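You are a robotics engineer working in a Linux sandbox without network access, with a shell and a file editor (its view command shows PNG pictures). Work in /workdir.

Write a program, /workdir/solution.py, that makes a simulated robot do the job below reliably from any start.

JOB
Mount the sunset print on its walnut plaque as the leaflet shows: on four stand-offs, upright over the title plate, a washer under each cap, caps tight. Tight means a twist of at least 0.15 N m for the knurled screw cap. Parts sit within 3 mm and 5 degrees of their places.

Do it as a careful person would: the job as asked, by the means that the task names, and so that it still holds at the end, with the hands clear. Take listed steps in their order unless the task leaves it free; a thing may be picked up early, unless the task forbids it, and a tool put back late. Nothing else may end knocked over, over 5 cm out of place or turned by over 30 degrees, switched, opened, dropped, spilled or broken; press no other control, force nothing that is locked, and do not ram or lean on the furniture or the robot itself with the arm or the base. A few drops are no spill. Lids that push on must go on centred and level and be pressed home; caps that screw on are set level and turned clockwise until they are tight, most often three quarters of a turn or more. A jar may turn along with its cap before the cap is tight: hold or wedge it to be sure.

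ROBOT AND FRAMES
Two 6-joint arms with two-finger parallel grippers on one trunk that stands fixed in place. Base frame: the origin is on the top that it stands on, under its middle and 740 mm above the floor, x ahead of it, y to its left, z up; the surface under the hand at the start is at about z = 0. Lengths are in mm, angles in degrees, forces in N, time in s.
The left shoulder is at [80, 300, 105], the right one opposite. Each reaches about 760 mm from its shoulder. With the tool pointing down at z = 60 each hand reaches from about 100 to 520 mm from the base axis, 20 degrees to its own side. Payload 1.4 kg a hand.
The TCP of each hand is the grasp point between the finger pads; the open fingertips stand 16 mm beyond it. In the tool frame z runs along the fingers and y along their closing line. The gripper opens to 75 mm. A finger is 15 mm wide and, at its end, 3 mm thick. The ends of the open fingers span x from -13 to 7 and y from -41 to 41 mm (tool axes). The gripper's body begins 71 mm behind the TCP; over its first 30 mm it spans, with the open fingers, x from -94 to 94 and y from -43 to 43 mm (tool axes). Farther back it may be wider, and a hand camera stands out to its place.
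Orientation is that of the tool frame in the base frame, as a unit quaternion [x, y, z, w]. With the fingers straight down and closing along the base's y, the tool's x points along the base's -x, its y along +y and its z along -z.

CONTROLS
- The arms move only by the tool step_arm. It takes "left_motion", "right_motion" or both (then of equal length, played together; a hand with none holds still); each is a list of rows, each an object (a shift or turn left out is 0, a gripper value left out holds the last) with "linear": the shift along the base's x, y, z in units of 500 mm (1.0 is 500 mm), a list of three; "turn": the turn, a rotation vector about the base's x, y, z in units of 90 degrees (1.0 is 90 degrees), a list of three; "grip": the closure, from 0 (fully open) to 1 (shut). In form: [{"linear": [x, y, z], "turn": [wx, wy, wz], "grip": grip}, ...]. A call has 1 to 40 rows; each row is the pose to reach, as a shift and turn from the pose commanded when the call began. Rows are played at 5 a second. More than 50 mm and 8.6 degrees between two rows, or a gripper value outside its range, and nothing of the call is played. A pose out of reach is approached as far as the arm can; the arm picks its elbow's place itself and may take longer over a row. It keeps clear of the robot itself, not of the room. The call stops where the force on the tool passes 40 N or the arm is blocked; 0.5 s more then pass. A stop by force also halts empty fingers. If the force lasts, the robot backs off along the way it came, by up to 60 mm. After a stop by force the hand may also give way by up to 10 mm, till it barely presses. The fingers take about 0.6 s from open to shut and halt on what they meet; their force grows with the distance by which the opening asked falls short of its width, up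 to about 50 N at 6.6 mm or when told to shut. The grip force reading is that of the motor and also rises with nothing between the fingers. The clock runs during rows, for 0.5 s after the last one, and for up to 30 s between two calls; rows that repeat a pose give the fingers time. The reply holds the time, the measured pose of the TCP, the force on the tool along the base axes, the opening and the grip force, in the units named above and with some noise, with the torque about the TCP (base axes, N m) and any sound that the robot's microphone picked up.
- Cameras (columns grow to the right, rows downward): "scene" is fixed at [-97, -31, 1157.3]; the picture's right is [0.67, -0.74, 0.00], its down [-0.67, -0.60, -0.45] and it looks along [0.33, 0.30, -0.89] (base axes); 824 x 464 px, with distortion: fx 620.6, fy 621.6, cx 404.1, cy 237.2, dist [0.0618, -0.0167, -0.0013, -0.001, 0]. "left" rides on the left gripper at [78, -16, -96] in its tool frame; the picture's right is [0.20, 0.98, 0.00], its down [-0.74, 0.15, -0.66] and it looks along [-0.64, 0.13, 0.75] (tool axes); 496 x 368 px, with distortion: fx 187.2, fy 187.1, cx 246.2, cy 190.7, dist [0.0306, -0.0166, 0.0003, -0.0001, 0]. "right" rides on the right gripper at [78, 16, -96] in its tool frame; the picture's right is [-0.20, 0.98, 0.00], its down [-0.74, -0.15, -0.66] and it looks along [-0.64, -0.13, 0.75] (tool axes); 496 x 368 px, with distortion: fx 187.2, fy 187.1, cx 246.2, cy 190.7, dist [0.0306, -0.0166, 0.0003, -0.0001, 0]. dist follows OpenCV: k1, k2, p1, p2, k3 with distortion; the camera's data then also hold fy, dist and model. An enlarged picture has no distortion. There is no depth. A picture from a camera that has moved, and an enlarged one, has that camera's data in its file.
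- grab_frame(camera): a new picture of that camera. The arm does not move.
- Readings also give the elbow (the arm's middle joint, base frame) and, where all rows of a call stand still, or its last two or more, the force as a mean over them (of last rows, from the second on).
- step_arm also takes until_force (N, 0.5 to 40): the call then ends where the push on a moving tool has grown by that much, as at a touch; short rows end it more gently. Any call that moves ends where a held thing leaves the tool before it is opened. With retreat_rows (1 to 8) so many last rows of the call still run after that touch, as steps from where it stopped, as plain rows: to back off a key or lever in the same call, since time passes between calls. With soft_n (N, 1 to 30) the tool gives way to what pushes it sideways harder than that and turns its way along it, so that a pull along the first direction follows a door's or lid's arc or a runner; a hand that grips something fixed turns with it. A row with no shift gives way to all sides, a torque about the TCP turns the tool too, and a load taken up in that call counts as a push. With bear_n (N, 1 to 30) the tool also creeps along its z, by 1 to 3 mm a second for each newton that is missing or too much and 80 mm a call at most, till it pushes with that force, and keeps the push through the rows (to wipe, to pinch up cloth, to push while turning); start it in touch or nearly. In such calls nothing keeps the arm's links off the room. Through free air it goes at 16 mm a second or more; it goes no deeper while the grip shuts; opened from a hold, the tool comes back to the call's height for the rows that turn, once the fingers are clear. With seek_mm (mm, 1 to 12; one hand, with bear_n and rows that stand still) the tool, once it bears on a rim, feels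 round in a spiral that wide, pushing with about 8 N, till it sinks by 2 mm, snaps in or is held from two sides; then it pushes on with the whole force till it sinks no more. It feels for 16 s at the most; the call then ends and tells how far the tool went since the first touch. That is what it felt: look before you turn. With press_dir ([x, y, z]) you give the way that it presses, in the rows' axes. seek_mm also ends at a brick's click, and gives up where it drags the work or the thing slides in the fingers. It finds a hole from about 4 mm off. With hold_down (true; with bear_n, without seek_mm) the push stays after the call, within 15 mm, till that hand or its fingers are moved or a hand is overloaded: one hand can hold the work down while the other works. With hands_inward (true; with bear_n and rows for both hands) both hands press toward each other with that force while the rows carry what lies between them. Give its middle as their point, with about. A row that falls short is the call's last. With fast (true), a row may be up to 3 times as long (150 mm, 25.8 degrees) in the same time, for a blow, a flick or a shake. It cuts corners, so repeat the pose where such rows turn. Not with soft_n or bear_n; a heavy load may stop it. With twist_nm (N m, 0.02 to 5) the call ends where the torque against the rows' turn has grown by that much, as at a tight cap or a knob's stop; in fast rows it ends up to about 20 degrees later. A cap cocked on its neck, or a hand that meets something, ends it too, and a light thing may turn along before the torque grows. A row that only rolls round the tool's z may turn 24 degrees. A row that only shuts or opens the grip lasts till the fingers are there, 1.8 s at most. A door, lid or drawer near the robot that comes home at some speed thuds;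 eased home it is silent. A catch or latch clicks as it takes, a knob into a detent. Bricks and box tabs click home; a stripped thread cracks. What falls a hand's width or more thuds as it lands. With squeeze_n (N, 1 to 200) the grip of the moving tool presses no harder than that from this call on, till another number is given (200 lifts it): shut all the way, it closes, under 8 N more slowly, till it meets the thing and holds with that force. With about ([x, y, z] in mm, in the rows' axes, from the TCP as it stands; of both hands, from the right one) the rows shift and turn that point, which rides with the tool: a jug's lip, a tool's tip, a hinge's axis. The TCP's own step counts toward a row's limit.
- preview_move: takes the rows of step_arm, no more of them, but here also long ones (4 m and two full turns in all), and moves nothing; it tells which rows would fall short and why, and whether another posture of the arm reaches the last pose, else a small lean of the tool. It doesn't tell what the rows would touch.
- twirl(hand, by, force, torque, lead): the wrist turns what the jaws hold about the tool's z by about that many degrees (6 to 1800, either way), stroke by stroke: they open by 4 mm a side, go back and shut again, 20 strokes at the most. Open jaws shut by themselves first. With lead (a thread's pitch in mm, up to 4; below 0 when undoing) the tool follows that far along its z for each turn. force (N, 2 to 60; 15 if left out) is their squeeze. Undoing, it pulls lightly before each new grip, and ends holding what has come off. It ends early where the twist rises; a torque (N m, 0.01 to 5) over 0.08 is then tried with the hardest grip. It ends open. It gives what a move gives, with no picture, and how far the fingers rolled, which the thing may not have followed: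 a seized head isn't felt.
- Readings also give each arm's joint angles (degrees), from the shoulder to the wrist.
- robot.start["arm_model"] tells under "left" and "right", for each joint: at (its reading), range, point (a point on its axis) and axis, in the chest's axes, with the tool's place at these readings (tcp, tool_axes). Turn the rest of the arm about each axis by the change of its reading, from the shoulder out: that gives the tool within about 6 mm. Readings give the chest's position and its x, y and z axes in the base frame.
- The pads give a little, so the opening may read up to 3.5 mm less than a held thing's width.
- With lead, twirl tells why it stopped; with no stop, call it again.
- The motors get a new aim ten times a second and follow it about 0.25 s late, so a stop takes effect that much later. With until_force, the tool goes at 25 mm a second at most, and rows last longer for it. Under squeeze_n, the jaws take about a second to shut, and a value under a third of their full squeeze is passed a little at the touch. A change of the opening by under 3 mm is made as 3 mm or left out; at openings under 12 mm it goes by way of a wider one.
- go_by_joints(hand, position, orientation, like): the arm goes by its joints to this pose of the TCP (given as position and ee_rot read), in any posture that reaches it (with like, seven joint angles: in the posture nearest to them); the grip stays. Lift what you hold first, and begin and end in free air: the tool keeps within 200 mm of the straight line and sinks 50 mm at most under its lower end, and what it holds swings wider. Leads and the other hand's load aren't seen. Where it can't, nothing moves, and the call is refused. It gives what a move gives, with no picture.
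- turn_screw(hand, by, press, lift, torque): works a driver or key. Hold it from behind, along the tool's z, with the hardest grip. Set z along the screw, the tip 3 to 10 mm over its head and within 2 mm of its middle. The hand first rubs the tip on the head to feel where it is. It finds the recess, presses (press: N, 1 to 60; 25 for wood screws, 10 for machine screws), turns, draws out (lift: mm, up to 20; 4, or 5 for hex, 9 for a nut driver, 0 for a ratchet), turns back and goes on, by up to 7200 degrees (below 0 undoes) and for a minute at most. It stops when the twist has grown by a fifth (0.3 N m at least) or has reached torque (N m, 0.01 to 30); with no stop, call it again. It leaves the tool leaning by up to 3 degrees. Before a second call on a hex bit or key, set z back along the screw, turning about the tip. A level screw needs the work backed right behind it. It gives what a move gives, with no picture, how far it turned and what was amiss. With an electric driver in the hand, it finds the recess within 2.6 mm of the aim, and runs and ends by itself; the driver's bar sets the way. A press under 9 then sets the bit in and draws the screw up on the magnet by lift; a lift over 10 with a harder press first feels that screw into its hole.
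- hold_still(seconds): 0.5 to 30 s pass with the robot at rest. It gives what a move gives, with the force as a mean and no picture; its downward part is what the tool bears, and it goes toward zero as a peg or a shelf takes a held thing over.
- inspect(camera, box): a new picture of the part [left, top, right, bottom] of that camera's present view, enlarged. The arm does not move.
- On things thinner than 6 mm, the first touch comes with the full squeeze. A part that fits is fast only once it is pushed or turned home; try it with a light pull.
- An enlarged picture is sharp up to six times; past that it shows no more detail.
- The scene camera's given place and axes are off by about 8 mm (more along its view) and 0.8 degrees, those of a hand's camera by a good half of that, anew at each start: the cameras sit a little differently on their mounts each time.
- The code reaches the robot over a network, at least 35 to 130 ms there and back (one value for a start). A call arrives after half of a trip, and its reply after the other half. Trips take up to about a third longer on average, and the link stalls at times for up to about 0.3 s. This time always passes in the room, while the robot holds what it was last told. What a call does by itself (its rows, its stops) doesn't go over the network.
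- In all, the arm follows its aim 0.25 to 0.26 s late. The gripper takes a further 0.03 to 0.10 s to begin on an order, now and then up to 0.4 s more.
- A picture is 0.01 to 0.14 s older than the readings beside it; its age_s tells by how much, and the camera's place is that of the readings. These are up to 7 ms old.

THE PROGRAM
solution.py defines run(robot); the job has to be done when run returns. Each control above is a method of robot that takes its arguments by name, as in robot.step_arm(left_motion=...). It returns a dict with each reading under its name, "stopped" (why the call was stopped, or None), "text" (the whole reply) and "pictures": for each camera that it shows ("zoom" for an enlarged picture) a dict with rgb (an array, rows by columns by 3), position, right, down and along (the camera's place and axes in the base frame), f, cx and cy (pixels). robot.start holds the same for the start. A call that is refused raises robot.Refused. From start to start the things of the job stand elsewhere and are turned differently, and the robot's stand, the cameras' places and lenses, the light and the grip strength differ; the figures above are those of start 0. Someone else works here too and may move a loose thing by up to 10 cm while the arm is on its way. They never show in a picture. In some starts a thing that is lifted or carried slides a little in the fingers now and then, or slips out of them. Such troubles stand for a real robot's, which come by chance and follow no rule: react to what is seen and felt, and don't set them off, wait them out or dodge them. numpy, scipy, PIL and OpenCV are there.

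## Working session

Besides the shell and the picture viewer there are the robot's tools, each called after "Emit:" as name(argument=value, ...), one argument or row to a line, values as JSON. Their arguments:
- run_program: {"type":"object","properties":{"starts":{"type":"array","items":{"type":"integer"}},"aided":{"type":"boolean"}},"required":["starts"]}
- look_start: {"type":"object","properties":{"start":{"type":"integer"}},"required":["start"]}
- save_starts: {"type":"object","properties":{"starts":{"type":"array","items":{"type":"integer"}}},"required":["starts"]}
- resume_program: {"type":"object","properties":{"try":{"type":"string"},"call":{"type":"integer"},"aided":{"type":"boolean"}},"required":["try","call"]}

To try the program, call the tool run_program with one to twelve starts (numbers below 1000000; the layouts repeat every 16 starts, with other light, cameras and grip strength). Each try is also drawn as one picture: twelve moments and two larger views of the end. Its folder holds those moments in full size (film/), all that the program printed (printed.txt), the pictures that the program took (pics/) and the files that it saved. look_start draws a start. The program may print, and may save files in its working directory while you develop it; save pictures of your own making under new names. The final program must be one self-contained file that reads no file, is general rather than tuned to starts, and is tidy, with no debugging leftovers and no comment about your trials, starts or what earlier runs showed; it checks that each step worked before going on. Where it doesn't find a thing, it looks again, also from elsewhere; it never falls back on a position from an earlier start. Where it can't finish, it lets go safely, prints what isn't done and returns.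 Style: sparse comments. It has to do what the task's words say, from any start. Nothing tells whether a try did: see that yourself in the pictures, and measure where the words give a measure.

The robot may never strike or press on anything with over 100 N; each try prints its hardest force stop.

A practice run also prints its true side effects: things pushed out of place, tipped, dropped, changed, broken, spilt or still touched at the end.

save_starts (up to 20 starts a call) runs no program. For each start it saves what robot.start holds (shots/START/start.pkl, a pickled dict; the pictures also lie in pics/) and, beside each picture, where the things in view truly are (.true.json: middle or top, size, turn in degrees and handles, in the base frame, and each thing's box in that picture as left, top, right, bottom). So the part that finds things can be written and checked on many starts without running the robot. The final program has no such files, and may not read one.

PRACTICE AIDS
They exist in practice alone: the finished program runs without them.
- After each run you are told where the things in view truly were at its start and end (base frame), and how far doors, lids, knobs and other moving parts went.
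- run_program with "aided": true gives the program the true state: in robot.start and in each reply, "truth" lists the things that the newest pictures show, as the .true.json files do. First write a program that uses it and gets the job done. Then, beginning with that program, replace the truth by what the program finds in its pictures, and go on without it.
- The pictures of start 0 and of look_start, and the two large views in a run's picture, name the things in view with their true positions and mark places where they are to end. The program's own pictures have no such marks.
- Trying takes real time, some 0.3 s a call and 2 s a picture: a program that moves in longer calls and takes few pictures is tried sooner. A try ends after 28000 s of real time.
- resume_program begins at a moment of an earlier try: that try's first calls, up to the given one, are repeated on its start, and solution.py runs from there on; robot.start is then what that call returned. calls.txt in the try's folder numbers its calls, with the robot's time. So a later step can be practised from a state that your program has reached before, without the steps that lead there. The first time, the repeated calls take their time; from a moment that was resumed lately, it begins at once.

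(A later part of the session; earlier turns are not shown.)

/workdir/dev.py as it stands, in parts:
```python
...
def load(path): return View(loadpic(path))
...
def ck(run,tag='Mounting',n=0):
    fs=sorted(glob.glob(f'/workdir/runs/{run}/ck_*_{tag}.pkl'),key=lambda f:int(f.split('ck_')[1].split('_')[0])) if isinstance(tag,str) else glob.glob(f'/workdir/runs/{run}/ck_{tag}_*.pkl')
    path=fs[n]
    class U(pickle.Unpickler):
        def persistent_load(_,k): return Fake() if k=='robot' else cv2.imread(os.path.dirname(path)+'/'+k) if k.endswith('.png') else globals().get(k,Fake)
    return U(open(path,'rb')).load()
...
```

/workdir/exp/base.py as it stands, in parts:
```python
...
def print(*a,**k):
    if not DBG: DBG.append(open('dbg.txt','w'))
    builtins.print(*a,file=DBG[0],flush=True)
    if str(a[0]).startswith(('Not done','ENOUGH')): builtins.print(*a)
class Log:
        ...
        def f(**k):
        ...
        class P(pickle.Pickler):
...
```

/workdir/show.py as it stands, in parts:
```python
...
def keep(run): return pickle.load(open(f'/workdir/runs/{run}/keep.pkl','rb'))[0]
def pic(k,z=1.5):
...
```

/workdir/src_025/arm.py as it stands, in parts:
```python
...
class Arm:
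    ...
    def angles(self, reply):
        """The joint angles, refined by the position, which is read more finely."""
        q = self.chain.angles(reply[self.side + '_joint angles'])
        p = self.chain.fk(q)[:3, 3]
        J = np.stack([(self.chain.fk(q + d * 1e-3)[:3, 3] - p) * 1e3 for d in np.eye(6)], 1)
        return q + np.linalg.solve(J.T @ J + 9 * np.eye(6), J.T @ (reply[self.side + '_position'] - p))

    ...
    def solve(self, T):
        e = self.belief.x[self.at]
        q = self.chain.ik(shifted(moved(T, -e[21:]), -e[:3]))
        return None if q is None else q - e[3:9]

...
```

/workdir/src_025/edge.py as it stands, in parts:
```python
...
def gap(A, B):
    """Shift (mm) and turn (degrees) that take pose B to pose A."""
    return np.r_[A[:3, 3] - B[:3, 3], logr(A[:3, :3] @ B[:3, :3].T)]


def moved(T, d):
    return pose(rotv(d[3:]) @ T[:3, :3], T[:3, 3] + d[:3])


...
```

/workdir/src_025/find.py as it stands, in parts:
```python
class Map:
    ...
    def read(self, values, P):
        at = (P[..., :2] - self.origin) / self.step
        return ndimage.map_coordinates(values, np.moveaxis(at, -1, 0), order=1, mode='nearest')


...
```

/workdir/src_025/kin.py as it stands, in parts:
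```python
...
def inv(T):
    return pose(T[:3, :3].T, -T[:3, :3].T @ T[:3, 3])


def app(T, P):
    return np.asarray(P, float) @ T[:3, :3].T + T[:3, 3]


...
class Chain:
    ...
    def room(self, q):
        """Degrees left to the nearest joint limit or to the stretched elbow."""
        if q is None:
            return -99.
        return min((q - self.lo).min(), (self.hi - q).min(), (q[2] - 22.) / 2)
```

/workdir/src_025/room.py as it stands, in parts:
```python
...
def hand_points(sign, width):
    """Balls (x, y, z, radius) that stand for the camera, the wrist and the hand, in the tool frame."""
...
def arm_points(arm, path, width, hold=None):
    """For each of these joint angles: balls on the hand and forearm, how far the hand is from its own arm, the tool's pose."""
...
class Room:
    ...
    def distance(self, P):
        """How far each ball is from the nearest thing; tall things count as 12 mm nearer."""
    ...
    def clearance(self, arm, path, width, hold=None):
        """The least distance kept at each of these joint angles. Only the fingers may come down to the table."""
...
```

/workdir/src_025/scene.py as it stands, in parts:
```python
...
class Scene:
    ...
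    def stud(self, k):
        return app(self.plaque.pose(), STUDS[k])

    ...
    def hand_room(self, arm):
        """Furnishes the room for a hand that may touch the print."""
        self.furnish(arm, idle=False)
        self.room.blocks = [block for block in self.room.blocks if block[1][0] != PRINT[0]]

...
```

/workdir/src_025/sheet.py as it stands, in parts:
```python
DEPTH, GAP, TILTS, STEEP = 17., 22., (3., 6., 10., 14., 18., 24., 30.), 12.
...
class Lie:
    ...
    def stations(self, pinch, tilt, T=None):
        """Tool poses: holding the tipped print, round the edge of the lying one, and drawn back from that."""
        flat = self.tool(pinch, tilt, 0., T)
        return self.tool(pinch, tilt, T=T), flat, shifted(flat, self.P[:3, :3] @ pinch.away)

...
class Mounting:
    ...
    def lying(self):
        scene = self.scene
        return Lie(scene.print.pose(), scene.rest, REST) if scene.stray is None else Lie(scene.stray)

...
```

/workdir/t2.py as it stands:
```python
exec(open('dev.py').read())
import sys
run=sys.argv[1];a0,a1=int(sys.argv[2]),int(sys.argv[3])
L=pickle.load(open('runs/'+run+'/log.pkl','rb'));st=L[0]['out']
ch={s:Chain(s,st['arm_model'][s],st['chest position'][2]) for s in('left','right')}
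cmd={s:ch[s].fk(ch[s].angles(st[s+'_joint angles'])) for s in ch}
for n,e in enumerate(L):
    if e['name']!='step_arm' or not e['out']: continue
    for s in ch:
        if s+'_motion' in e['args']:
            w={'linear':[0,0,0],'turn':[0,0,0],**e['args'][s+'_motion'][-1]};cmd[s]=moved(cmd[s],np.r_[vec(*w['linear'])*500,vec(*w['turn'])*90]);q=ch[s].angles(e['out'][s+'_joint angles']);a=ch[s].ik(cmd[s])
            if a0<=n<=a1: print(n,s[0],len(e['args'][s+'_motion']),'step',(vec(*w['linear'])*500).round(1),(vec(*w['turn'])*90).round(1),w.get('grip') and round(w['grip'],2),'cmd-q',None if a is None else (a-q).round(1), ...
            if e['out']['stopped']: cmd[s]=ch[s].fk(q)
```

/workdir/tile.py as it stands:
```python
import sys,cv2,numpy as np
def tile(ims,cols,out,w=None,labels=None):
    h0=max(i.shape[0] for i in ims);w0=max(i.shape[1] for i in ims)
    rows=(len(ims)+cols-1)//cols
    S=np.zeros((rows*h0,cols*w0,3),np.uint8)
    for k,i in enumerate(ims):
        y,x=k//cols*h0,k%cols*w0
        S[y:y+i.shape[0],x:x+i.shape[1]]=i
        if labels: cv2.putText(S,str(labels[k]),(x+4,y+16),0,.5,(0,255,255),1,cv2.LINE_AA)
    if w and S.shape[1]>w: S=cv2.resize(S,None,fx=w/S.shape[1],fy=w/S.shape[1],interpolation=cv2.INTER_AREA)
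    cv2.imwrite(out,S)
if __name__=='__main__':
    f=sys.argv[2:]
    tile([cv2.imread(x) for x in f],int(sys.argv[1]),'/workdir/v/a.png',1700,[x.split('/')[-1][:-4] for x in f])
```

View /workdir/v/a.png

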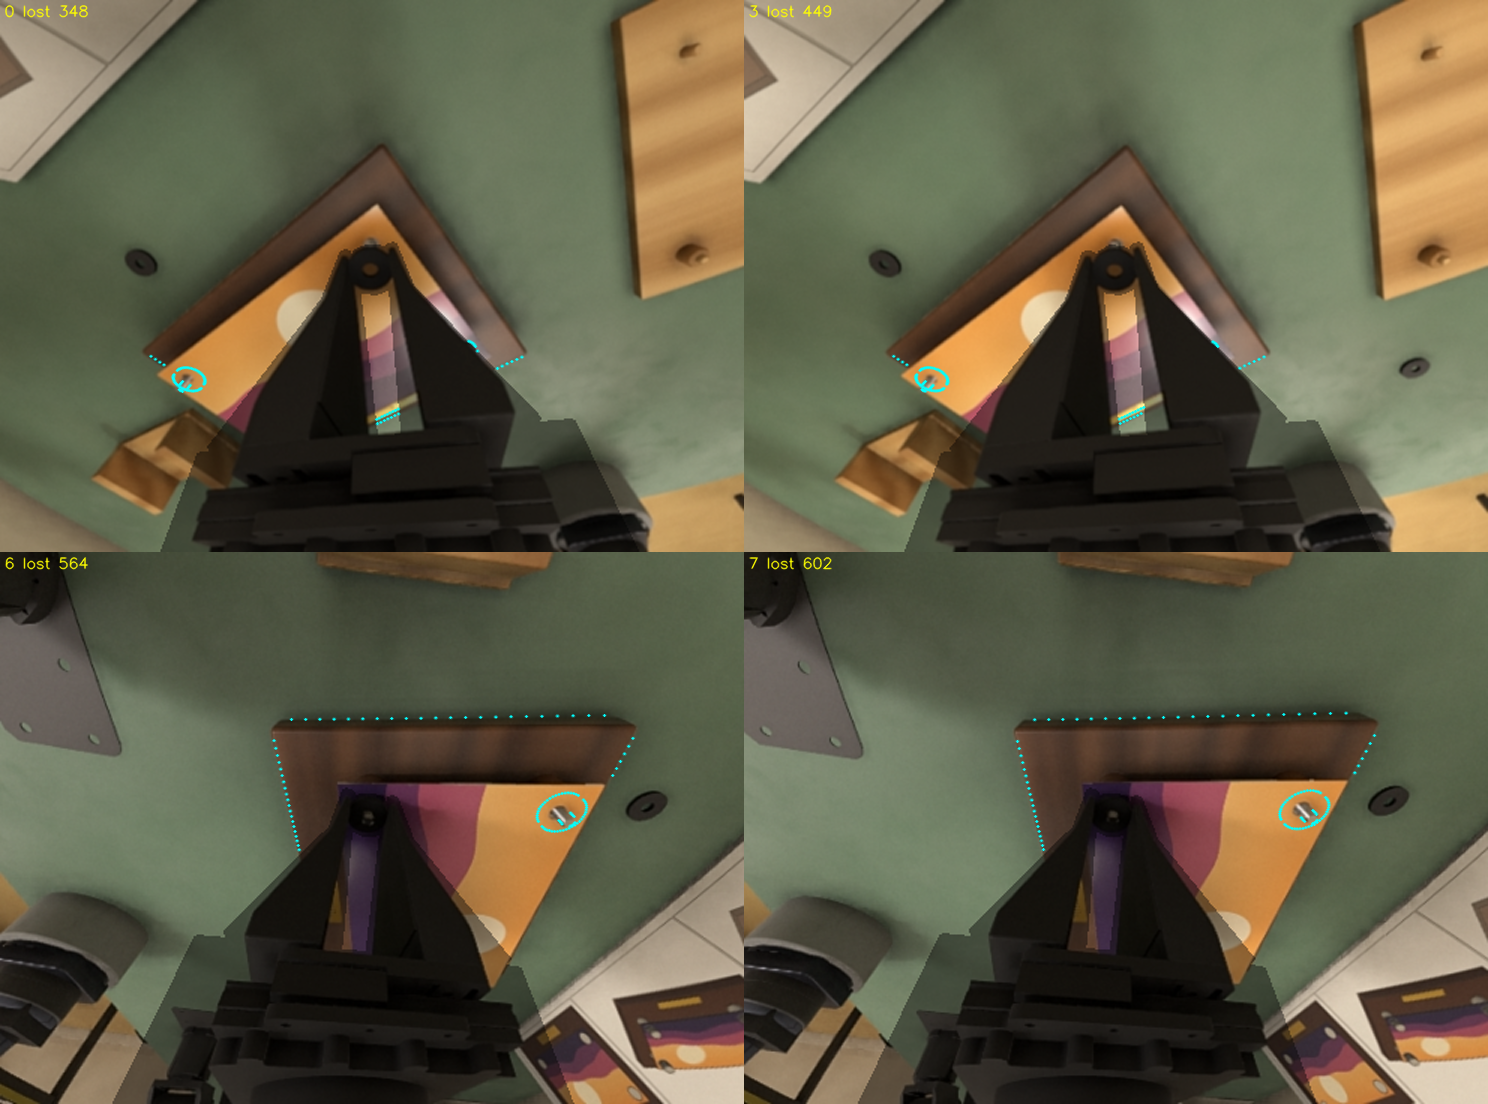

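```bash
cd /workdir && python3 t2.py 025_start47 318 331 | cut -c1-230; cat > t.py <<'E'
exec(open('dev.py').read())
S,st=ck('025_start47','Mounting',0)
M=st[0][1]
L=pickle.load(open('runs/025_start47/log.pkl','rb'))
arm=S.right
p=[p for p in M.pinches if p.name==('r',2,-20,-15,1)][0]
tilt=M.tilt(p,M.lying());print('tilt',tilt)
held,flat,back=M.lying().stations(p,tilt)
S.hand_room(arm)
for T in (back,moved(flat,gap(back,flat)/2),flat,held): print(T[:3,3],arm.solve(T),S.room.clearance(arm,[arm.solve(T)],GAP))
print([S.stud(k) for k in range(4)])
for n in (153,158,159,161):
    q=arm.chain.angles(L[n]['out']['right_joint angles']);P,own,tools=arm_points(arm,[q],GAP)
    d=S.room.distance(P)[0];i=d.argmin()
    print(n,S.room.clearance(arm,[q],GAP),d[i],P[0,i],hand_points(1.,22)[min(i,len(hand_points(1.,22))-1)], 'lowest',(P[0,:,2]-P[0,:,3]).min())
    print('   studs in tool',app(inv(tools[0]),np.array([S.stud(k) for k in range(4)])).round(0).tolist())
E
python3 t.py; grep -h -A3 "^seat" runs/02[345]_*/dbg.txt | grep -c held; cat src/parts.py | sed -n 1,70p
```

```text
318 r 6 step [-0.1 -1.7 -0.5] [-0.3 -0.5 -2.6] None cmd-q [-0.1  2.2 -1.3  0.2 -0.8  0.8] q [ 64.3  38.1  65.1  72.7  -1.7 -47.5] F [-1.4, -1.4, 0.4] w 18.9 None 
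321 r 3 step [ -0.6  -1.2 -11.5] [-1.5  0.7  0. ] None cmd-q [-0.1  2.5 -1.4  0.3 -0.6  0.6] q [ 64.3  39.4  65.2  72.6  -1.9 -47.3] F [0.3, -1.2, 0.9] w 18.7 None 
324 r 3 step [-0.2 -0.4 -3.1] [-0.4  0.2 -0. ] None cmd-q [-0.1  2.3 -1.4  0.4 -0.6  0.6] q [ 64.3  40.1  65.2  72.5  -1.9 -47.3] F [-1.7, -1.9, 1.5] w 18.7 None 
327 r 3 step [0. 0. 0.] [0. 0. 0.] 0.47 cmd-q [-0.2  2.2 -1.2  0.2 -0.3  0.6] q [ 64.4  40.2  65.   72.7  -2.2 -47.3] F [-1.3, -2.2, 0.2] w 39.7 None 
328 r 7 step [-1.9 -2.3 50.8] [ 0.2 -0.1  0.2] None cmd-q [-0.1  2.3 -2.8  1.5 -0.3  0.6] q [ 64.4  39.7  55.6  82.5  -2.2 -47.4] F [-2.3, -5.9, -1.3] w 39.7 None 
330 r 17 step [  -9.8 -215.3  -24.5] [  6.9   1.8 -79.5] 0.47 cmd-q [ 0.1 -0.8  0.3 -0.7  0.5  1.3] q [ 34.1   3.4 112.1  61.3   0.4   1.5] F [2.6, 2.5, 1.4] w 39.7 None 
tilt 24.0
[275.65 248.44  43.64] [ 60.28  39.86 102.58 -31.01  18.76  72.53] [7.96]
[273.76 263.32  43.64] [ 61.39  41.92  98.73 -29.37  17.75  73.01] [3.35]
[271.86 278.2   43.64] [ 62.44  44.06  94.68 -27.6   16.79  73.47] [3.14]
[270.16 291.44 105.43] [ 63.34  39.34  87.09 -15.4   15.98  73.85] [41.06]
[array([235.47, 190.53,  50.3 ]), array([266.18,  20.56,  50.3 ]), array([361.16,  37.72,  50.3 ]), array([330.45, 207.69,  50.3 ])]
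153 [9.27] 9.268455346911395 [311.16 209.07  43.04   0.  ] [-40. -23. -30.   0.] lowest 29.554350468995956
   studs in tool [[32.0, -19.0, -61.0], [-20.0, -87.0, -212.0], [-111.0, -85.0, -182.0], [-60.0, -18.0, -31.0]]
158 [9.6] 9.603576233900657 [310.81 209.14  43.08   0.  ] [-40. -23. -30.   0.] lowest 29.857521161081443
   studs in tool [[31.0, -20.0, -61.0], [-20.0, -87.0, -212.0], [-112.0, -85.0, -182.0], [-60.0, -18.0, -31.0]]
159 [5.66] 6.288980198544387 [320.35 204.53  45.29   0.  ] [-50. -29. -45.   0.] lowest 30.8453769132577
   studs in tool [[32.0, -27.0, -73.0], [-21.0, -95.0, -223.0], [-112.0, -92.0, -192.0], [-60.0, -24.0, -43.0]]
161 [4.96] 7.84588745355905 [326.   194.94  46.44   0.  ] [-62. -37. -62.   0.] lowest 31.179396563457345
   studs in tool [[26.0, -31.0, -82.0], [-26.0, -100.0, -232.0], [-117.0, -97.0, -201.0], [-65.0, -29.0, -51.0]]
235


def face_edge(a, b):
    return soft(np.linalg.norm(np.log((a + 10.) / (b + 10.)), axis=-1), .08, .25) * soft(is_table(a), .9, .5)


def hole_edge(a, b):
    return differ(a, b) * soft(light(b) - light(a), .05, .3)


def flank_edge(a, b):
    return soft(np.linalg.norm(np.log((a + 10.) / (b + 10.)), axis=-1), .03, .14)


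def black_edge(a, b):
    bluer = soft(tint(b)[1] - tint(a)[1], .04, .15) * is_hills(b)
    return np.maximum(soft(light(b) - light(a), .04, .25), bluer) * soft(a.max(-1), 125, 100)


class Kind:
    """A round part. Its frame has z along the axis and the origin in its middle."""

    def __init__(self, name, radius, height, hole, face=None):
        self.name, self.radius, self.height, self.hole, self.face = name, radius, height, hole, face

    def model(self, eye, view, mirror=False):
        """mirror: its faces are upright, and so take the colour of what it lies on."""
        out, half = [], self.height / 2
        rim, dark = circle(48), self is WASHER
        toward = rim @ eye - self.radius > 0
        for end in (1, -1):
            closed = self.face is not None and end > 0
            radius, z = self.face if closed else (self.radius, half)
            shown = end * eye[2] > half
            e = Edges(radius * rim + (0, 0, end * z), end * np.cross(UP, rim) * (1 if shown else -1),
                      black_edge if dark else face_edge if shown and not mirror else flank_edge, 0., .5)
            if not shown:
                e.D = -e.D * np.sign((np.cross(e.D, eye - e.P) @ UP) * -end)[:, None]
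            out.append(e if shown and not dark else e.only(~toward if shown else toward))
            if shown and not closed and end * eye[2] > .3 * np.linalg.norm(eye):
                out.append(Edges(self.hole * circle(20) + (0, 0, end * half), end * np.cross(UP, circle(20)),
                                 flank_edge if dark or mirror else hole_edge, 0., .5))
        if np.hypot(*eye[:2]) > 2 * self.radius and not dark:
            low, high = vec(0, 0, 1.5 - half), vec(0, 0, half - (1.5 if self.face is None else 3.))
            out += [line(a, b, flank_edge, 1.5, r=self.radius, sigma=.5) for a, b in ((low, high), (high, low))]
        return out

    def hull(self, grow=0.):
        return np.concatenate([(self.radius + grow) * circle(12) + (0, 0, s * (self.height / 2 + grow)) for s in (-1, 1)])

    def level(self, axis):
        """How high the middle lies over its support."""
        return abs(axis[2]) * self.height / 2 + self.radius * math.sqrt(max(0., 1 - axis[2] ** 2))


BARREL, WASHER, CAP = Kind('barrel', 10.5, 19., 3.5), Kind('washer', 10.5, 3., 3.25), Kind('cap', 11., 12., 3., (10.2, 5.4))


def along(axis, p):
    """A pose at p with its z along this axis."""
    turn = np.cross(UP, axis)
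    angle = math.degrees(math.atan2(np.linalg.norm(turn), axis[2]))
    return pose(rotv(angle * unit(turn + (1e-9, 0, 0))), p)


def examine(view, px, ground, kinds):
    """Tries the ways in which a part could lie at this pixel. Gives the best fit, with its kind."""
    def attempt(kind, tilt, bearing, mm, deg, end=1):
        axis = rz(bearing) @ ry(tilt) @ UP
        z, face = ground + kind.level(axis), axis * end * kind.height / 2
```

```bash
cd /workdir && ls runs/025_start47/pics | grep png | sed -n '60,90p' | tr '\n' ' '; sed -n '148,172p' runs/025_start47/calls.txt | cut -c1-150; python3 t2.py 025_start47 163 172 | cut -c1-230; ls runs/025_start47/film
```

```text
178_right.png 179_zoom.png 199_right.png 201_right.png 225_zoom.png 226_right.png 241_zoom.png 243_left.png 247_left.png 254_left.png 258_left.png 261_zoom.png 263_left.png 264_zoom.png 281_left.png 282_zoom.png 293_left.png 294_zoom.png 296_left.png 297_zoom.png 299_left.png 300_zoom.png 303_zoom.png 307_right.png 308_zoom.png 322_right.png 323_zoom.png 325_zoom.png 335_right.png 336_zoom.png 338_right.png 148 227.8 s step_arm
149 230.0 s step_arm
150 231.3 s step_arm
151 231.4 s grab_frame
152 231.5 s inspect
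153 233.6 s step_arm
154 234.7 s step_arm
155 235.9 s step_arm
156 237.1 s step_arm
157 238.3 s step_arm
158 239.5 s step_arm
159 240.7 s step_arm
160 241.8 s step_arm
161 243.4 s step_arm
162 244.6 s step_arm
163 245.8 s step_arm
164 246.9 s step_arm
165 248.1 s step_arm
166 249.3 s step_arm
167 251.1 s step_arm
168 252.7 s step_arm
169 256.9 s step_arm
170 257.0 s grab_frame
171 259.1 s step_arm
172 259.2 s grab_frame
163 r 3 step [-0.9  1.9 -1.7] [-0.1  0.   0.2] None cmd-q [ 1.   2.7 -2.6  1.6 -0.4 -0. ] q [ 62.3  43.2  95.8 -28.7  16.4  74. ] F [-4.5, -9.5, 3.9] w 21.9 None 
164 r 3 step [-4.5  1.1 -0.7] [0.1 0.5 1.3] None cmd-q [ 1.   2.6 -2.3  1.7  0.8 -0. ] q [ 62.4  43.6  95.2 -28.7  16.5  74. ] F [-3.2, -9.4, 3.0] w 21.9 None 
165 r 3 step [-0.1 -0.3 -2.1] [-0.2  0.1  0. ] None cmd-q [ 0.9  2.7 -2.3  1.8  0.8 -0. ] q [ 62.5  43.7  95.2 -28.7  16.5  74. ] F [-3.1, -8.4, 3.7] w 21.9 None 
166 r 3 step [-0.1 -0.2 -0.4] [-0.1  0.  -0. ] None cmd-q [ 0.9  2.6 -2.2  1.9  0.8 -0. ] q [ 62.5  43.8  95.1 -28.7  16.5  74. ] F [-2.2, -8.5, 4.0] w 21.9 None 
167 r 6 step [ 15.1 -37.7  35.9] [ 4.2 -3.3 -1. ] None cmd-q [-0.4 -1.6 -0.1 -0.3  0.5 -0.4] q [ 60.3  39.2 103.8 -33.2  18.8  72.6] F [1.9, 3.9, -1.7] w 22.1 None 
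168 r 5 step [-1.5 -0.  51.3] [-0.1  0.1  0.1] None cmd-q [-0.1 -1.3 -2.1  1.9  0.4 -0.3] q [ 60.2  32.8 102.3 -25.6  18.9  72.6] F [-0.4, -0.3, -2.4] w 22.1 None 
169 r 18 step [ -93.7 -111.7  142. ] [-38.8 -64.   44.9] 0.71 cmd-q [ 0.4 -0.6 -1.6  1.  -0.8 -0.4] q [74.7 23.2 49.8 67.8  3.3 -6.9] F [0.1, -1.5, -2.3] w 22.1 None 
171 r 4 step [ 16.4   4.5 -17.1] [-2.9  1.5 -0.1] 0.71 cmd-q [-0.3  1.7 -2.   1.3  0.3 -0.3] q [73.1 25.8 45.6 70.5  4.1 -8.4] F [-2.4, -3.8, -5.0] w 22.1 None 
00_0s.png
01_50s.png
02_89s.png
03_151s.png
04_257s.png
05_398s.png
06_550s.png
07_725s.png
08_830s.png
09_994s.png
10_1065s.png
11_1239s.png
```

```bash
cd /workdir && ls runs/025_start47/pics | grep png | sed -n '48,60p' | tr '\n' ' '; python3 - <<'E'
import cv2,glob
from tile import tile
import json
fs=sorted(glob.glob('runs/025_start47/pics/*.png'))
fs=[f for f in fs if 140<=int(f.split('/')[-1][:3])<=203]
print(fs)
E
```

```text
139_zoom.png 141_right.png 142_zoom.png 145_right.png 146_zoom.png 153_right.png 154_zoom.png 165_right.png 166_zoom.png 168_right.png 169_zoom.png 173_zoom.png 178_right.png ['runs/025_start47/pics/141_right.png', 'runs/025_start47/pics/142_zoom.png', 'runs/025_start47/pics/145_right.png', 'runs/025_start47/pics/146_zoom.png', 'runs/025_start47/pics/153_right.png', 'runs/025_start47/pics/154_zoom.png', 'runs/025_start47/pics/165_right.png', 'runs/025_start47/pics/166_zoom.png', 'runs/025_start47/pics/168_right.png', 'runs/025_start47/pics/169_zoom.png', 'runs/025_start47/pics/173_zoom.png', 'runs/025_start47/pics/178_right.png', 'runs/025_start47/pics/179_zoom.png', 'runs/025_start47/pics/199_right.png', 'runs/025_start47/pics/201_right.png']
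```

```bash
cd /workdir && cat > pc.py <<'E'
import sys,glob,cv2,pickle
from tile import tile
def pics(run):
    fs=sorted(glob.glob(f'/workdir/runs/{run}/pics/*.png'),key=lambda f:int(f.split('/')[-1].split('_')[0]));fs=[f for f in fs if not f.split('/')[-1].startswith('000')]
    L=pickle.load(open(f'/workdir/runs/{run}/log.pkl','rb'));ns=[n for n,e in enumerate(L) if e['name'] in('grab_frame','inspect') and e['out']]
    return dict(zip(ns,fs)) if len(ns)==len(fs) else (len(ns),len(fs))
if __name__=='__main__':
    P=pics(sys.argv[1])
    if isinstance(P,tuple): print(P);sys.exit()
    ns=[n for n in P if int(sys.argv[2])<=n<=int(sys.argv[3])];print([(n,P[n].split('/')[-1]) for n in ns])
    tile([cv2.resize(cv2.imread(P[n]),(744,552)) for n in ns],int(sys.argv[4]) if len(sys.argv)>4 else 2,'/workdir/v/a.png',1600,[str(n) for n in ns])
E
python3 pc.py 025_start47 151 172; ls runs/025_start47/pics | wc -l
```

```text
[(151, '178_right.png'), (152, '179_zoom.png'), (170, '199_right.png'), (172, '201_right.png')]
520
```

View /workdir/v/a.png

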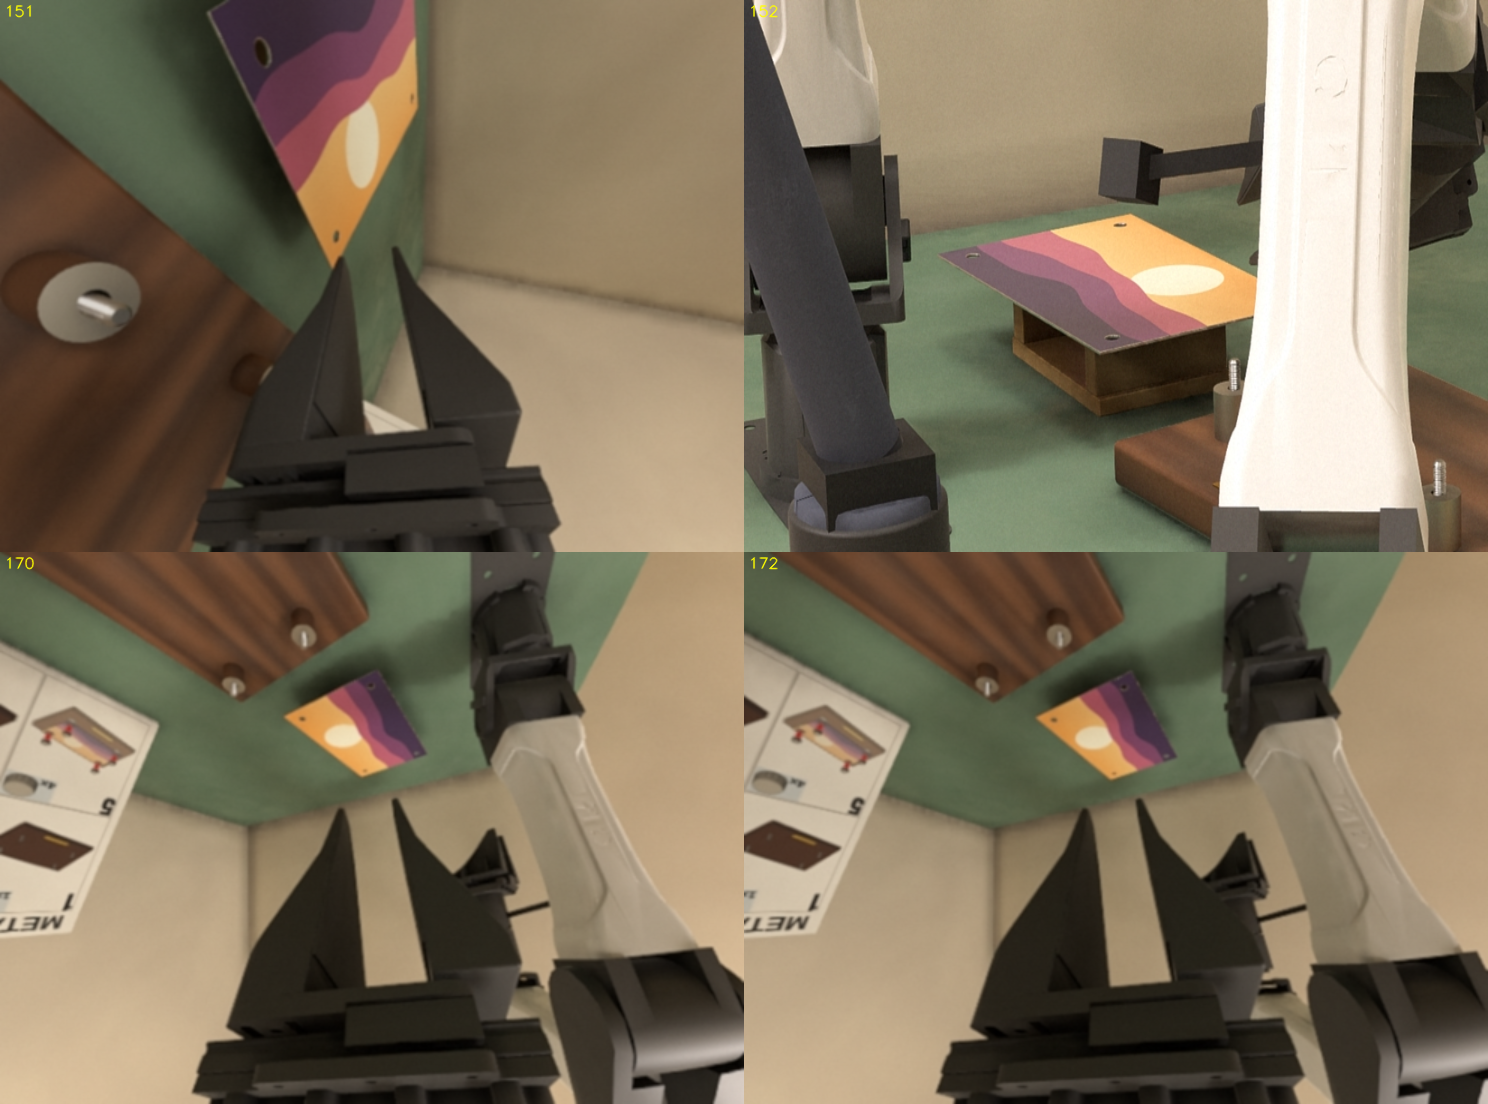

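```bash
cd /workdir && sed -n '55,104p;336,368p' runs/025_start52/dbg.txt | cut -c1-170; python3 - <<'E'
import sys
sys.argv=['x']
exec(open('show.py').read().split("if __name__")[0])
K=keep('025_start52')
a=[k for k in K if k['tag']=='lost']+[k for k in K if k['tag']=='examine'][-3:]
tile([pic(k) for k in a],3,'/workdir/v/a.png',1700,[f"{k['tag']} {k['call']}" for k in a])
E
```

```text
  shut 18.6 [-0.16  0.3  -0.51 -0.06  0.06 -0.29] [1.1 0.2 5.2]
seat 3 165 -0.2
    plaque (np.float64(0.62), 194) [-0.2   0.05  0.  ] [ 0.59 -0.09 -1.13 -0.29 -0.47  0.18]
    held 0.94 0.94 [-0.56 -0.02 11.95] -0.2
    miss [ 2.46  0.34 17.27]
    plaque (np.float64(0.59), 150) [ 0.11 -0.09  0.  ] [ 0.29  0.09 -0.97 -0.2  -0.5   0.15]
    held 0.92 0.92 [-0.65 -0.07 12.07] -0.2
    miss [-0.54  0.51  4.45]
    plaque (np.float64(0.56), 138) [-0.38  0.27  0.  ] [ 0.42  0.01 -1.08 -0.25 -0.55  0.12]
    held 0.89 0.89 [-0.65 -0.06 12.1 ] -0.2
    miss [ 0.36 -0.18  4.7 ]
    plaque None [0. 0. 0.] [ 0.42  0.01 -1.07 -0.24 -0.54  0.12]
SETBACK the plaque is not where it was ['step', 'seat', 'thread', 'sight', 'sight']
seat 3 165 -0.2
    plaque (np.float64(0.62), 210) [-0.11  0.08  0.  ] [ 0.59 -0.04 -1.41 -0.28 -0.62  0.1 ]
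    held 0.94 0.94 [-0.57  0.   11.95] -0.2
    miss [-0.87 -1.9  21.39]
    plaque (np.float64(0.58), 144) [-0.17  0.02  0.  ] [ 0.86 -0.07 -1.41 -0.26 -0.61  0.12]
    held 0.94 0.94 [-0.65 -0.01 12.08] -0.1
    miss [ 0.84 -0.13  3.2 ]
    plaque (np.float64(0.57), 155) [ 0.15 -0.11  0.  ] [ 0.5   0.07 -1.24 -0.17 -0.6   0.12]
    held 0.92 0.92 [-0.68 -0.04 12.15] -0.1
    miss [0.19 0.44 7.2 ]
    plaque None [0. 0. 0.] [ 0.45  0.07 -1.12 -0.15 -0.54  0.11]
SETBACK the plaque is not where it was ['step', 'seat', 'thread', 'sight', 'sight']
seat 3 165 -0.1
    plaque (np.float64(0.6), 199) [-0.27  0.34  0.  ] [ 0.96 -0.22 -1.52 -0.32 -0.66  0.08]
    held 0.90 0.90 [-0.52  0.03 11.91] -0.1
    miss [ 0.13 -3.04 19.39]
    plaque (np.float64(0.6), 158) [-0.1  -0.01  0.  ] [ 1.14 -0.25 -1.27 -0.29 -0.64  0.12]
    held 0.94 0.94 [-0.62  0.   12.05] -0.1
    miss [0.35 0.03 5.07]
    plaque None [0. 0. 0.] [ 1.09 -0.24 -1.22 -0.28 -0.61  0.11]
SETBACK the plaque is not where it was ['step', 'seat', 'thread', 'sight', 'sight']
set down [378.   -4.   10.5] 0.0
pick barrel left [378.43  -2.77   9.5 ] 0.6 of 1
  seen barrel 0.89 [ 1.59 -1.68  1.55] [0.   0.01 1.  ]
  shut 19.5 [-0.07  0.47  0.94  0.18  0.17  0.12] [-1.4 -0.7  3.5]
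seat 3 240 -0.6
    plaque (np.float64(0.87), 238) [ 0.08 -0.11  0.  ] [ 0.12  0.61 -0.93  0.05  0.05 -0.05]
    held 0.80 0.80 [-0.75  0.54 12.21] -0.6
    miss [-2.45  4.65 16.19]
    plaque (np.float64(0.84), 204) [-0.2   0.16  0.  ] [ 0.18  0.59 -1.28  0.12  0.11 -0.14]
    held 0.88 0.88 [-0.67  0.54 12.19] -0.7
    miss [-0.2  -0.03  2.91]
    plaque (np.float64(0.86), 179) [-0.1   0.02  0.  ] [ 0.22  0.57 -1.34  0.17  0.11 -0.15]
    held 0.99 0.99 [-0.67  0.55 12.15] -0.9
    miss [ 0.03 -0.92 -5.17]
  dip 4.8 [0.62 0.16 5.17] [-0.02  1.16  0.59 -0.35 -0.63 -0.44] [ 1.3 -0.3  0.9]
  check 0.92 101 z 28.4 [ 0.2   0.5  -1.14 -0.19  0.44  0.16]
  stroke True True w 20.5 turned 65 of 1399 [0. 0. 0. 0. 0. 0.] [-0.2  5.5  3.8] [ 0.08 -0.16 -0.23] [-1.55 -1.09 -0.07]
   twist 2 -0.4 0.12
   twist 4 -0.3 0.34
   twist 6 0.5 0.47
    plaque (np.float64(0.97), 159) [-0.02  0.02  0.  ] [ 0.03  0.05 -2.34 -0.39 -0.36  0.02]
  check 0.85 68 z 47.5 [-0.92 -0.14 -1.49  1.4  -1.65  0.05]
pick cap right [ 340.93 -407.67    6.  ] 1.9 of 1
  seen cap 0.81 [0.45 2.19 4.27] [-0.19 -0.35  0.92]
SETBACK a part cannot be grasped ['step', 'pick']
search 1
SETBACK no cap can be seen and reached ['step', 'pick']
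pick cap right [ 293.89 -533.4     6.  ] 5.2 of 1
  seen barrel 0.58 [ 7.99 13.86  4.2 ] [-0.05  1.   -0.02]
SETBACK the cap is not where it was ['step', 'pick', 'examine']
search 2
SETBACK no cap can be seen and reached ['step', 'pick']
search 3
SETBACK no cap can be seen and reached ['step', 'pick']
search 4
SETBACK no cap can be seen and reached ['step', 'pick']
search 5
SETBACK no cap can be seen and reached ['step', 'pick']
search 6
SETBACK no cap can be seen and reached ['step', 'pick']
search 7
SETBACK no cap can be seen and reached ['step', 'pick']
pick cap right [ 294.03 -533.67    6.  ] 5.3 of 1
  seen barrel 0.58 [ 8.24 14.03  4.16] [-0.05  1.   -0.02]
SETBACK the cap is not where it was ['step', 'pick', 'examine']
search 8
SETBACK no cap can be seen and reached ['step', 'pick']
Not done: the caps (no cap can be seen and reached).
END 1036 42.2 min cpu 99
```

View /workdir/v/a.png

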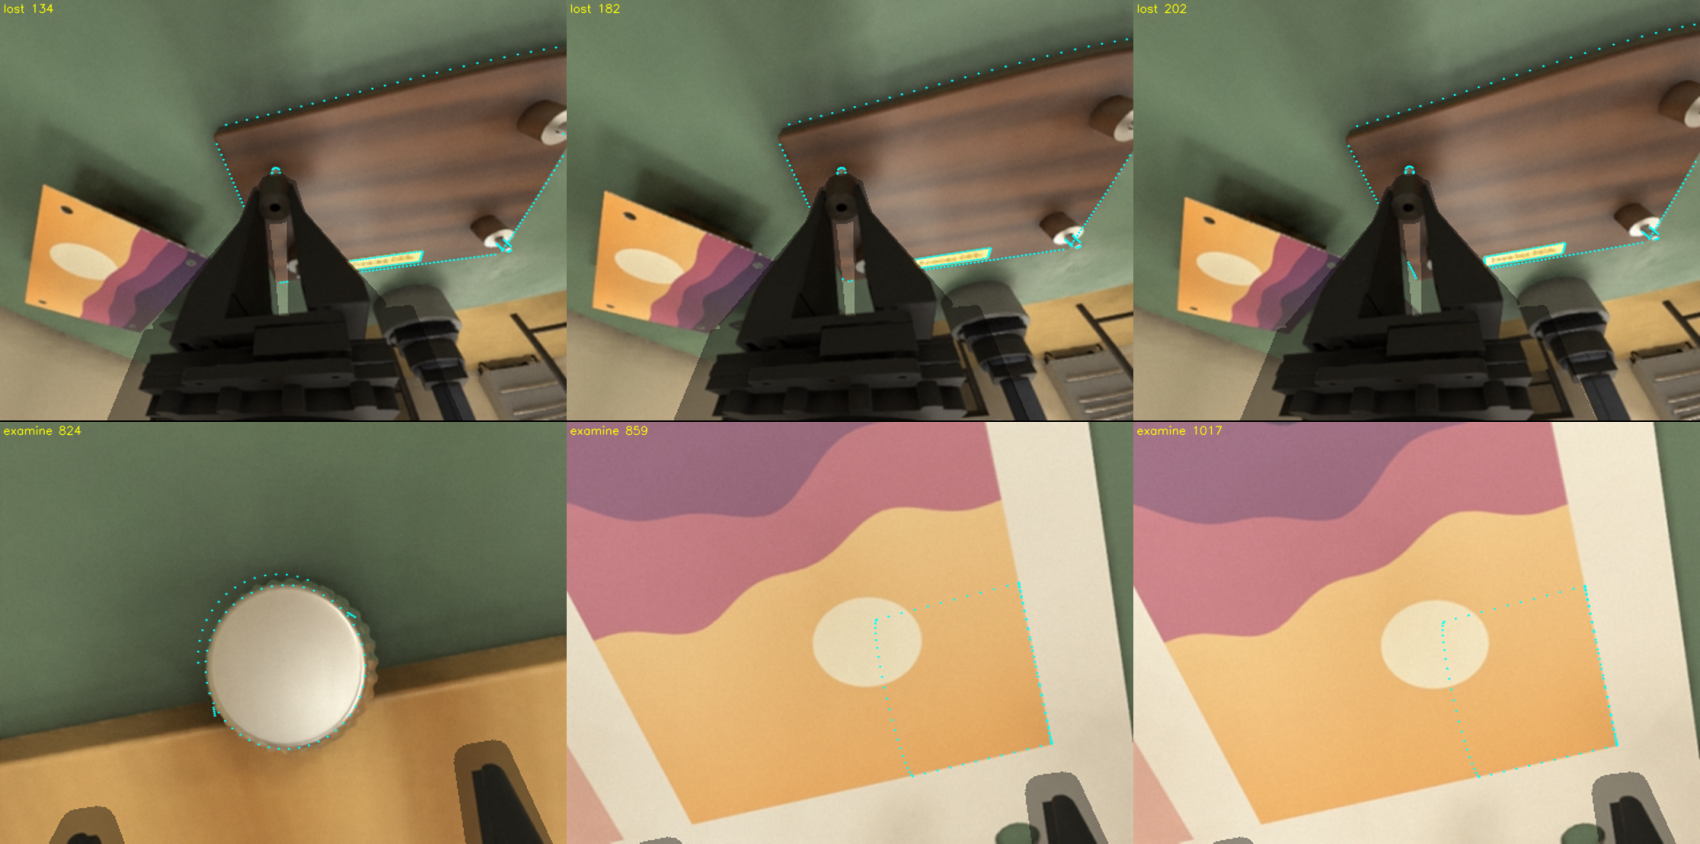

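```bash
cd /workdir && python3 - <<'E'
import glob,re
for f in sorted(glob.glob('runs/02[345]_*/dbg.txt')):
    t=open(f).read()
    for b in re.split(r'\n(?=pick )',t):
        if not b.startswith('pick washer'): continue
        sh=re.findall(r'shut (\S+) \[(.*?)\]',b);h=re.findall(r'held \S+ \S+ \[(.*?)\] (\S+)',b);d=re.findall(r'dip (\S+) \[(.*?)\]',b);c=re.findall(r'check (\S+) \d+ z (\S+)',b)
        if not sh or not h: continue
        print(f[5:16],b.split('\n')[0][12:17],'dz',sh[0][1].split()[2],'held',h[0][0].split()[2],h[-1][0].split()[2],'lean',h[-1][1],'dips',[(a,x.split()[2]) for a,x in d],c[:1],'THUD' if 'thud' in b else '')
E
```

```text
024_start34 right dz -0.52 held 10.86 10.89 lean -0.4 dips [('7.3', '7.28')] [('0.90', '41.2')] 
024_start34 right dz 0.49 held 11.26 10.96 lean -0.6 dips [('5.7', '5.87')] [('0.87', '41.5')] 
024_start34 left  dz 0.75 held 10.51 10.21 lean -13.2 dips [('1.8', '0.98'), ('5.4', '5.3')] [('0.87', '41.7')] 
024_start34 left  dz 1.45 held 13.89 13.76 lean -0.9 dips [('6.3', '6.2')] [('0.88', '41.8')] 
024_start35 left  dz 0.51 held 11.36 11.28 lean -0.2 dips [('5.0', '4.92')] [('0.87', '41.8')] 
024_start35 left  dz 0.44 held 11.68 11.58 lean -0.2 dips [('5.7', '5.75')] [('0.84', '41.6')] 
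024_start35 left  dz -0.16 held 10.89 10.91 lean -0.6 dips [('6.0', '5.99')] [('0.87', '41.9')] 
024_start35 left  dz 1.05 held 13.64 13.95 lean -0.4 dips [('6.4', '6.54')] [('0.82', '41.3')] 
024_start37 left  dz -0.01 held 10.8 11.53 lean 11.9 dips [('-1.1', '-0.71'), ('4.6', '4.67')] [('0.82', '41.7')] 
024_start37 left  dz -0.3 held 10.71 10.41 lean -0.5 dips [('4.9', '4.69')] [('0.85', '41.4')] 
024_start37 left  dz -1.33 held 9.82 9.62 lean -0.1 dips [('5.7', '5.83')] [('0.91', '41.1')] 
024_start37 left  dz 0.36 held 13.93 13.99 lean -0.4 dips [('6.6', '6.62')] [('0.79', '41.9')] 
024_start39 right dz 0.84 held 12.07 12.11 lean 11.7 dips [('-1.0', '-1.1'), ('5.2', '5.36')] [('0.85', '42.3')] 
024_start39 left  dz 0.46 held 10.83 10.77 lean -0.8 dips [('5.8', '5.78')] [('0.85', '41.2')] 
024_start39 left  dz -1.82 held 10.33 10.18 lean -0.6 dips [('5.9', '5.83')] [('0.85', '41.5')] 
024_start39 left  dz 1.1 held 11.14 11.08 lean -13.0 dips [('6.0', '5.7')] [('0.87', '40.3')] 
024_start42 left  dz -1.95 held 9.18 9.31 lean -0.2 dips [('6.1', '6.19')] [('0.85', '40.7')] 
024_start42 left  dz -0.37 held 10.62 10.52 lean -0.6 dips [('6.9', '6.88')] [('0.91', '41.2')] 
024_start42 left  dz -1.52 held 9.32 9.28 lean -0.9 dips [('5.4', '5.18')] [('0.91', '41.7')] 
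024_start42 left  dz -0.89 held 9.99 10. lean -0.5 dips [('3.8', '3.73')] [('0.84', '40.7')] 
024_start45 right dz 0.12 held 10.9 10.78 lean -0.4 dips [('6.9', '6.76')] [('0.84', '42.0')] 
024_start45 right dz 0.48 held 11.36 11.4 lean -12.4 dips [('3.6', '3.62')] [('0.87', '41.5')] 
024_start45 left  dz 0.53 held 14.23 13.38 lean -1.3 dips [('5.5', '4.59')] [('0.87', '40.0')] 
024_start45 left  dz 0.41 held 14.07 13.8 lean -1.0 dips [('5.7', '5.63')] [('0.81', '41.2')] 
025_start45 left  dz -0.26 held 10.82 10.79 lean -0.5 dips [('6.9', '6.92')] [('0.84', '40.6')] 
025_start45 right dz -0.12 held 11.3 11.17 lean -0.5 dips [('5.1', '4.95')] [('0.84', '42.0')] 
025_start45 right dz -0.88 held 9.19 9.37 lean -6.9 dips [('5.6', '6.15')] [('0.96', '40.7')] 
025_start45 left  dz 0.9 held 14.32 14.12 lean -0.6 dips [('5.9', '5.67')] [('0.87', '41.5')] 
025_start47 left  dz -3.51 held 7.78 7.64 lean -1.0 dips [('5.1', '4.87')] [('0.87', '40.7')] 
025_start47 right dz 1.04 held 12.37 13.05 lean -0.0 dips [('0.2', '0.73'), ('4.0', '3.17'), ('7.6', '7.48')] [('0.90', '42.3')] THUD
025_start47 left  dz 0.16 held 13.37 13.59 lean -1.0 dips [] [] 
025_start47 left  dz 3.16 held 14.42 13.03 lean 0.8 dips [] [] 
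025_start52 right dz 1.28 held 12.82 12.76 lean 11.8 dips [('5.6', '5.49')] [('0.85', '41.0')] 
025_start52 right dz 0.89 held 11.76 11.57 lean 11.5 dips [('5.7', '5.59')] [('0.87', '41.6')] 
025_start52 right dz -0.98 held 9.94 9.8 lean -0.6 dips [('2.5', '2.33'), ('6.9', '6.89')] [('0.81', '41.0')] 
025_start52 right dz 0.35 held 11.36 10.43 lean -1.1 dips [('1.4', '0.19'), ('2.5', '3.07'), ('5.5', '6.13')] [('0.88', '40.7')] 
```

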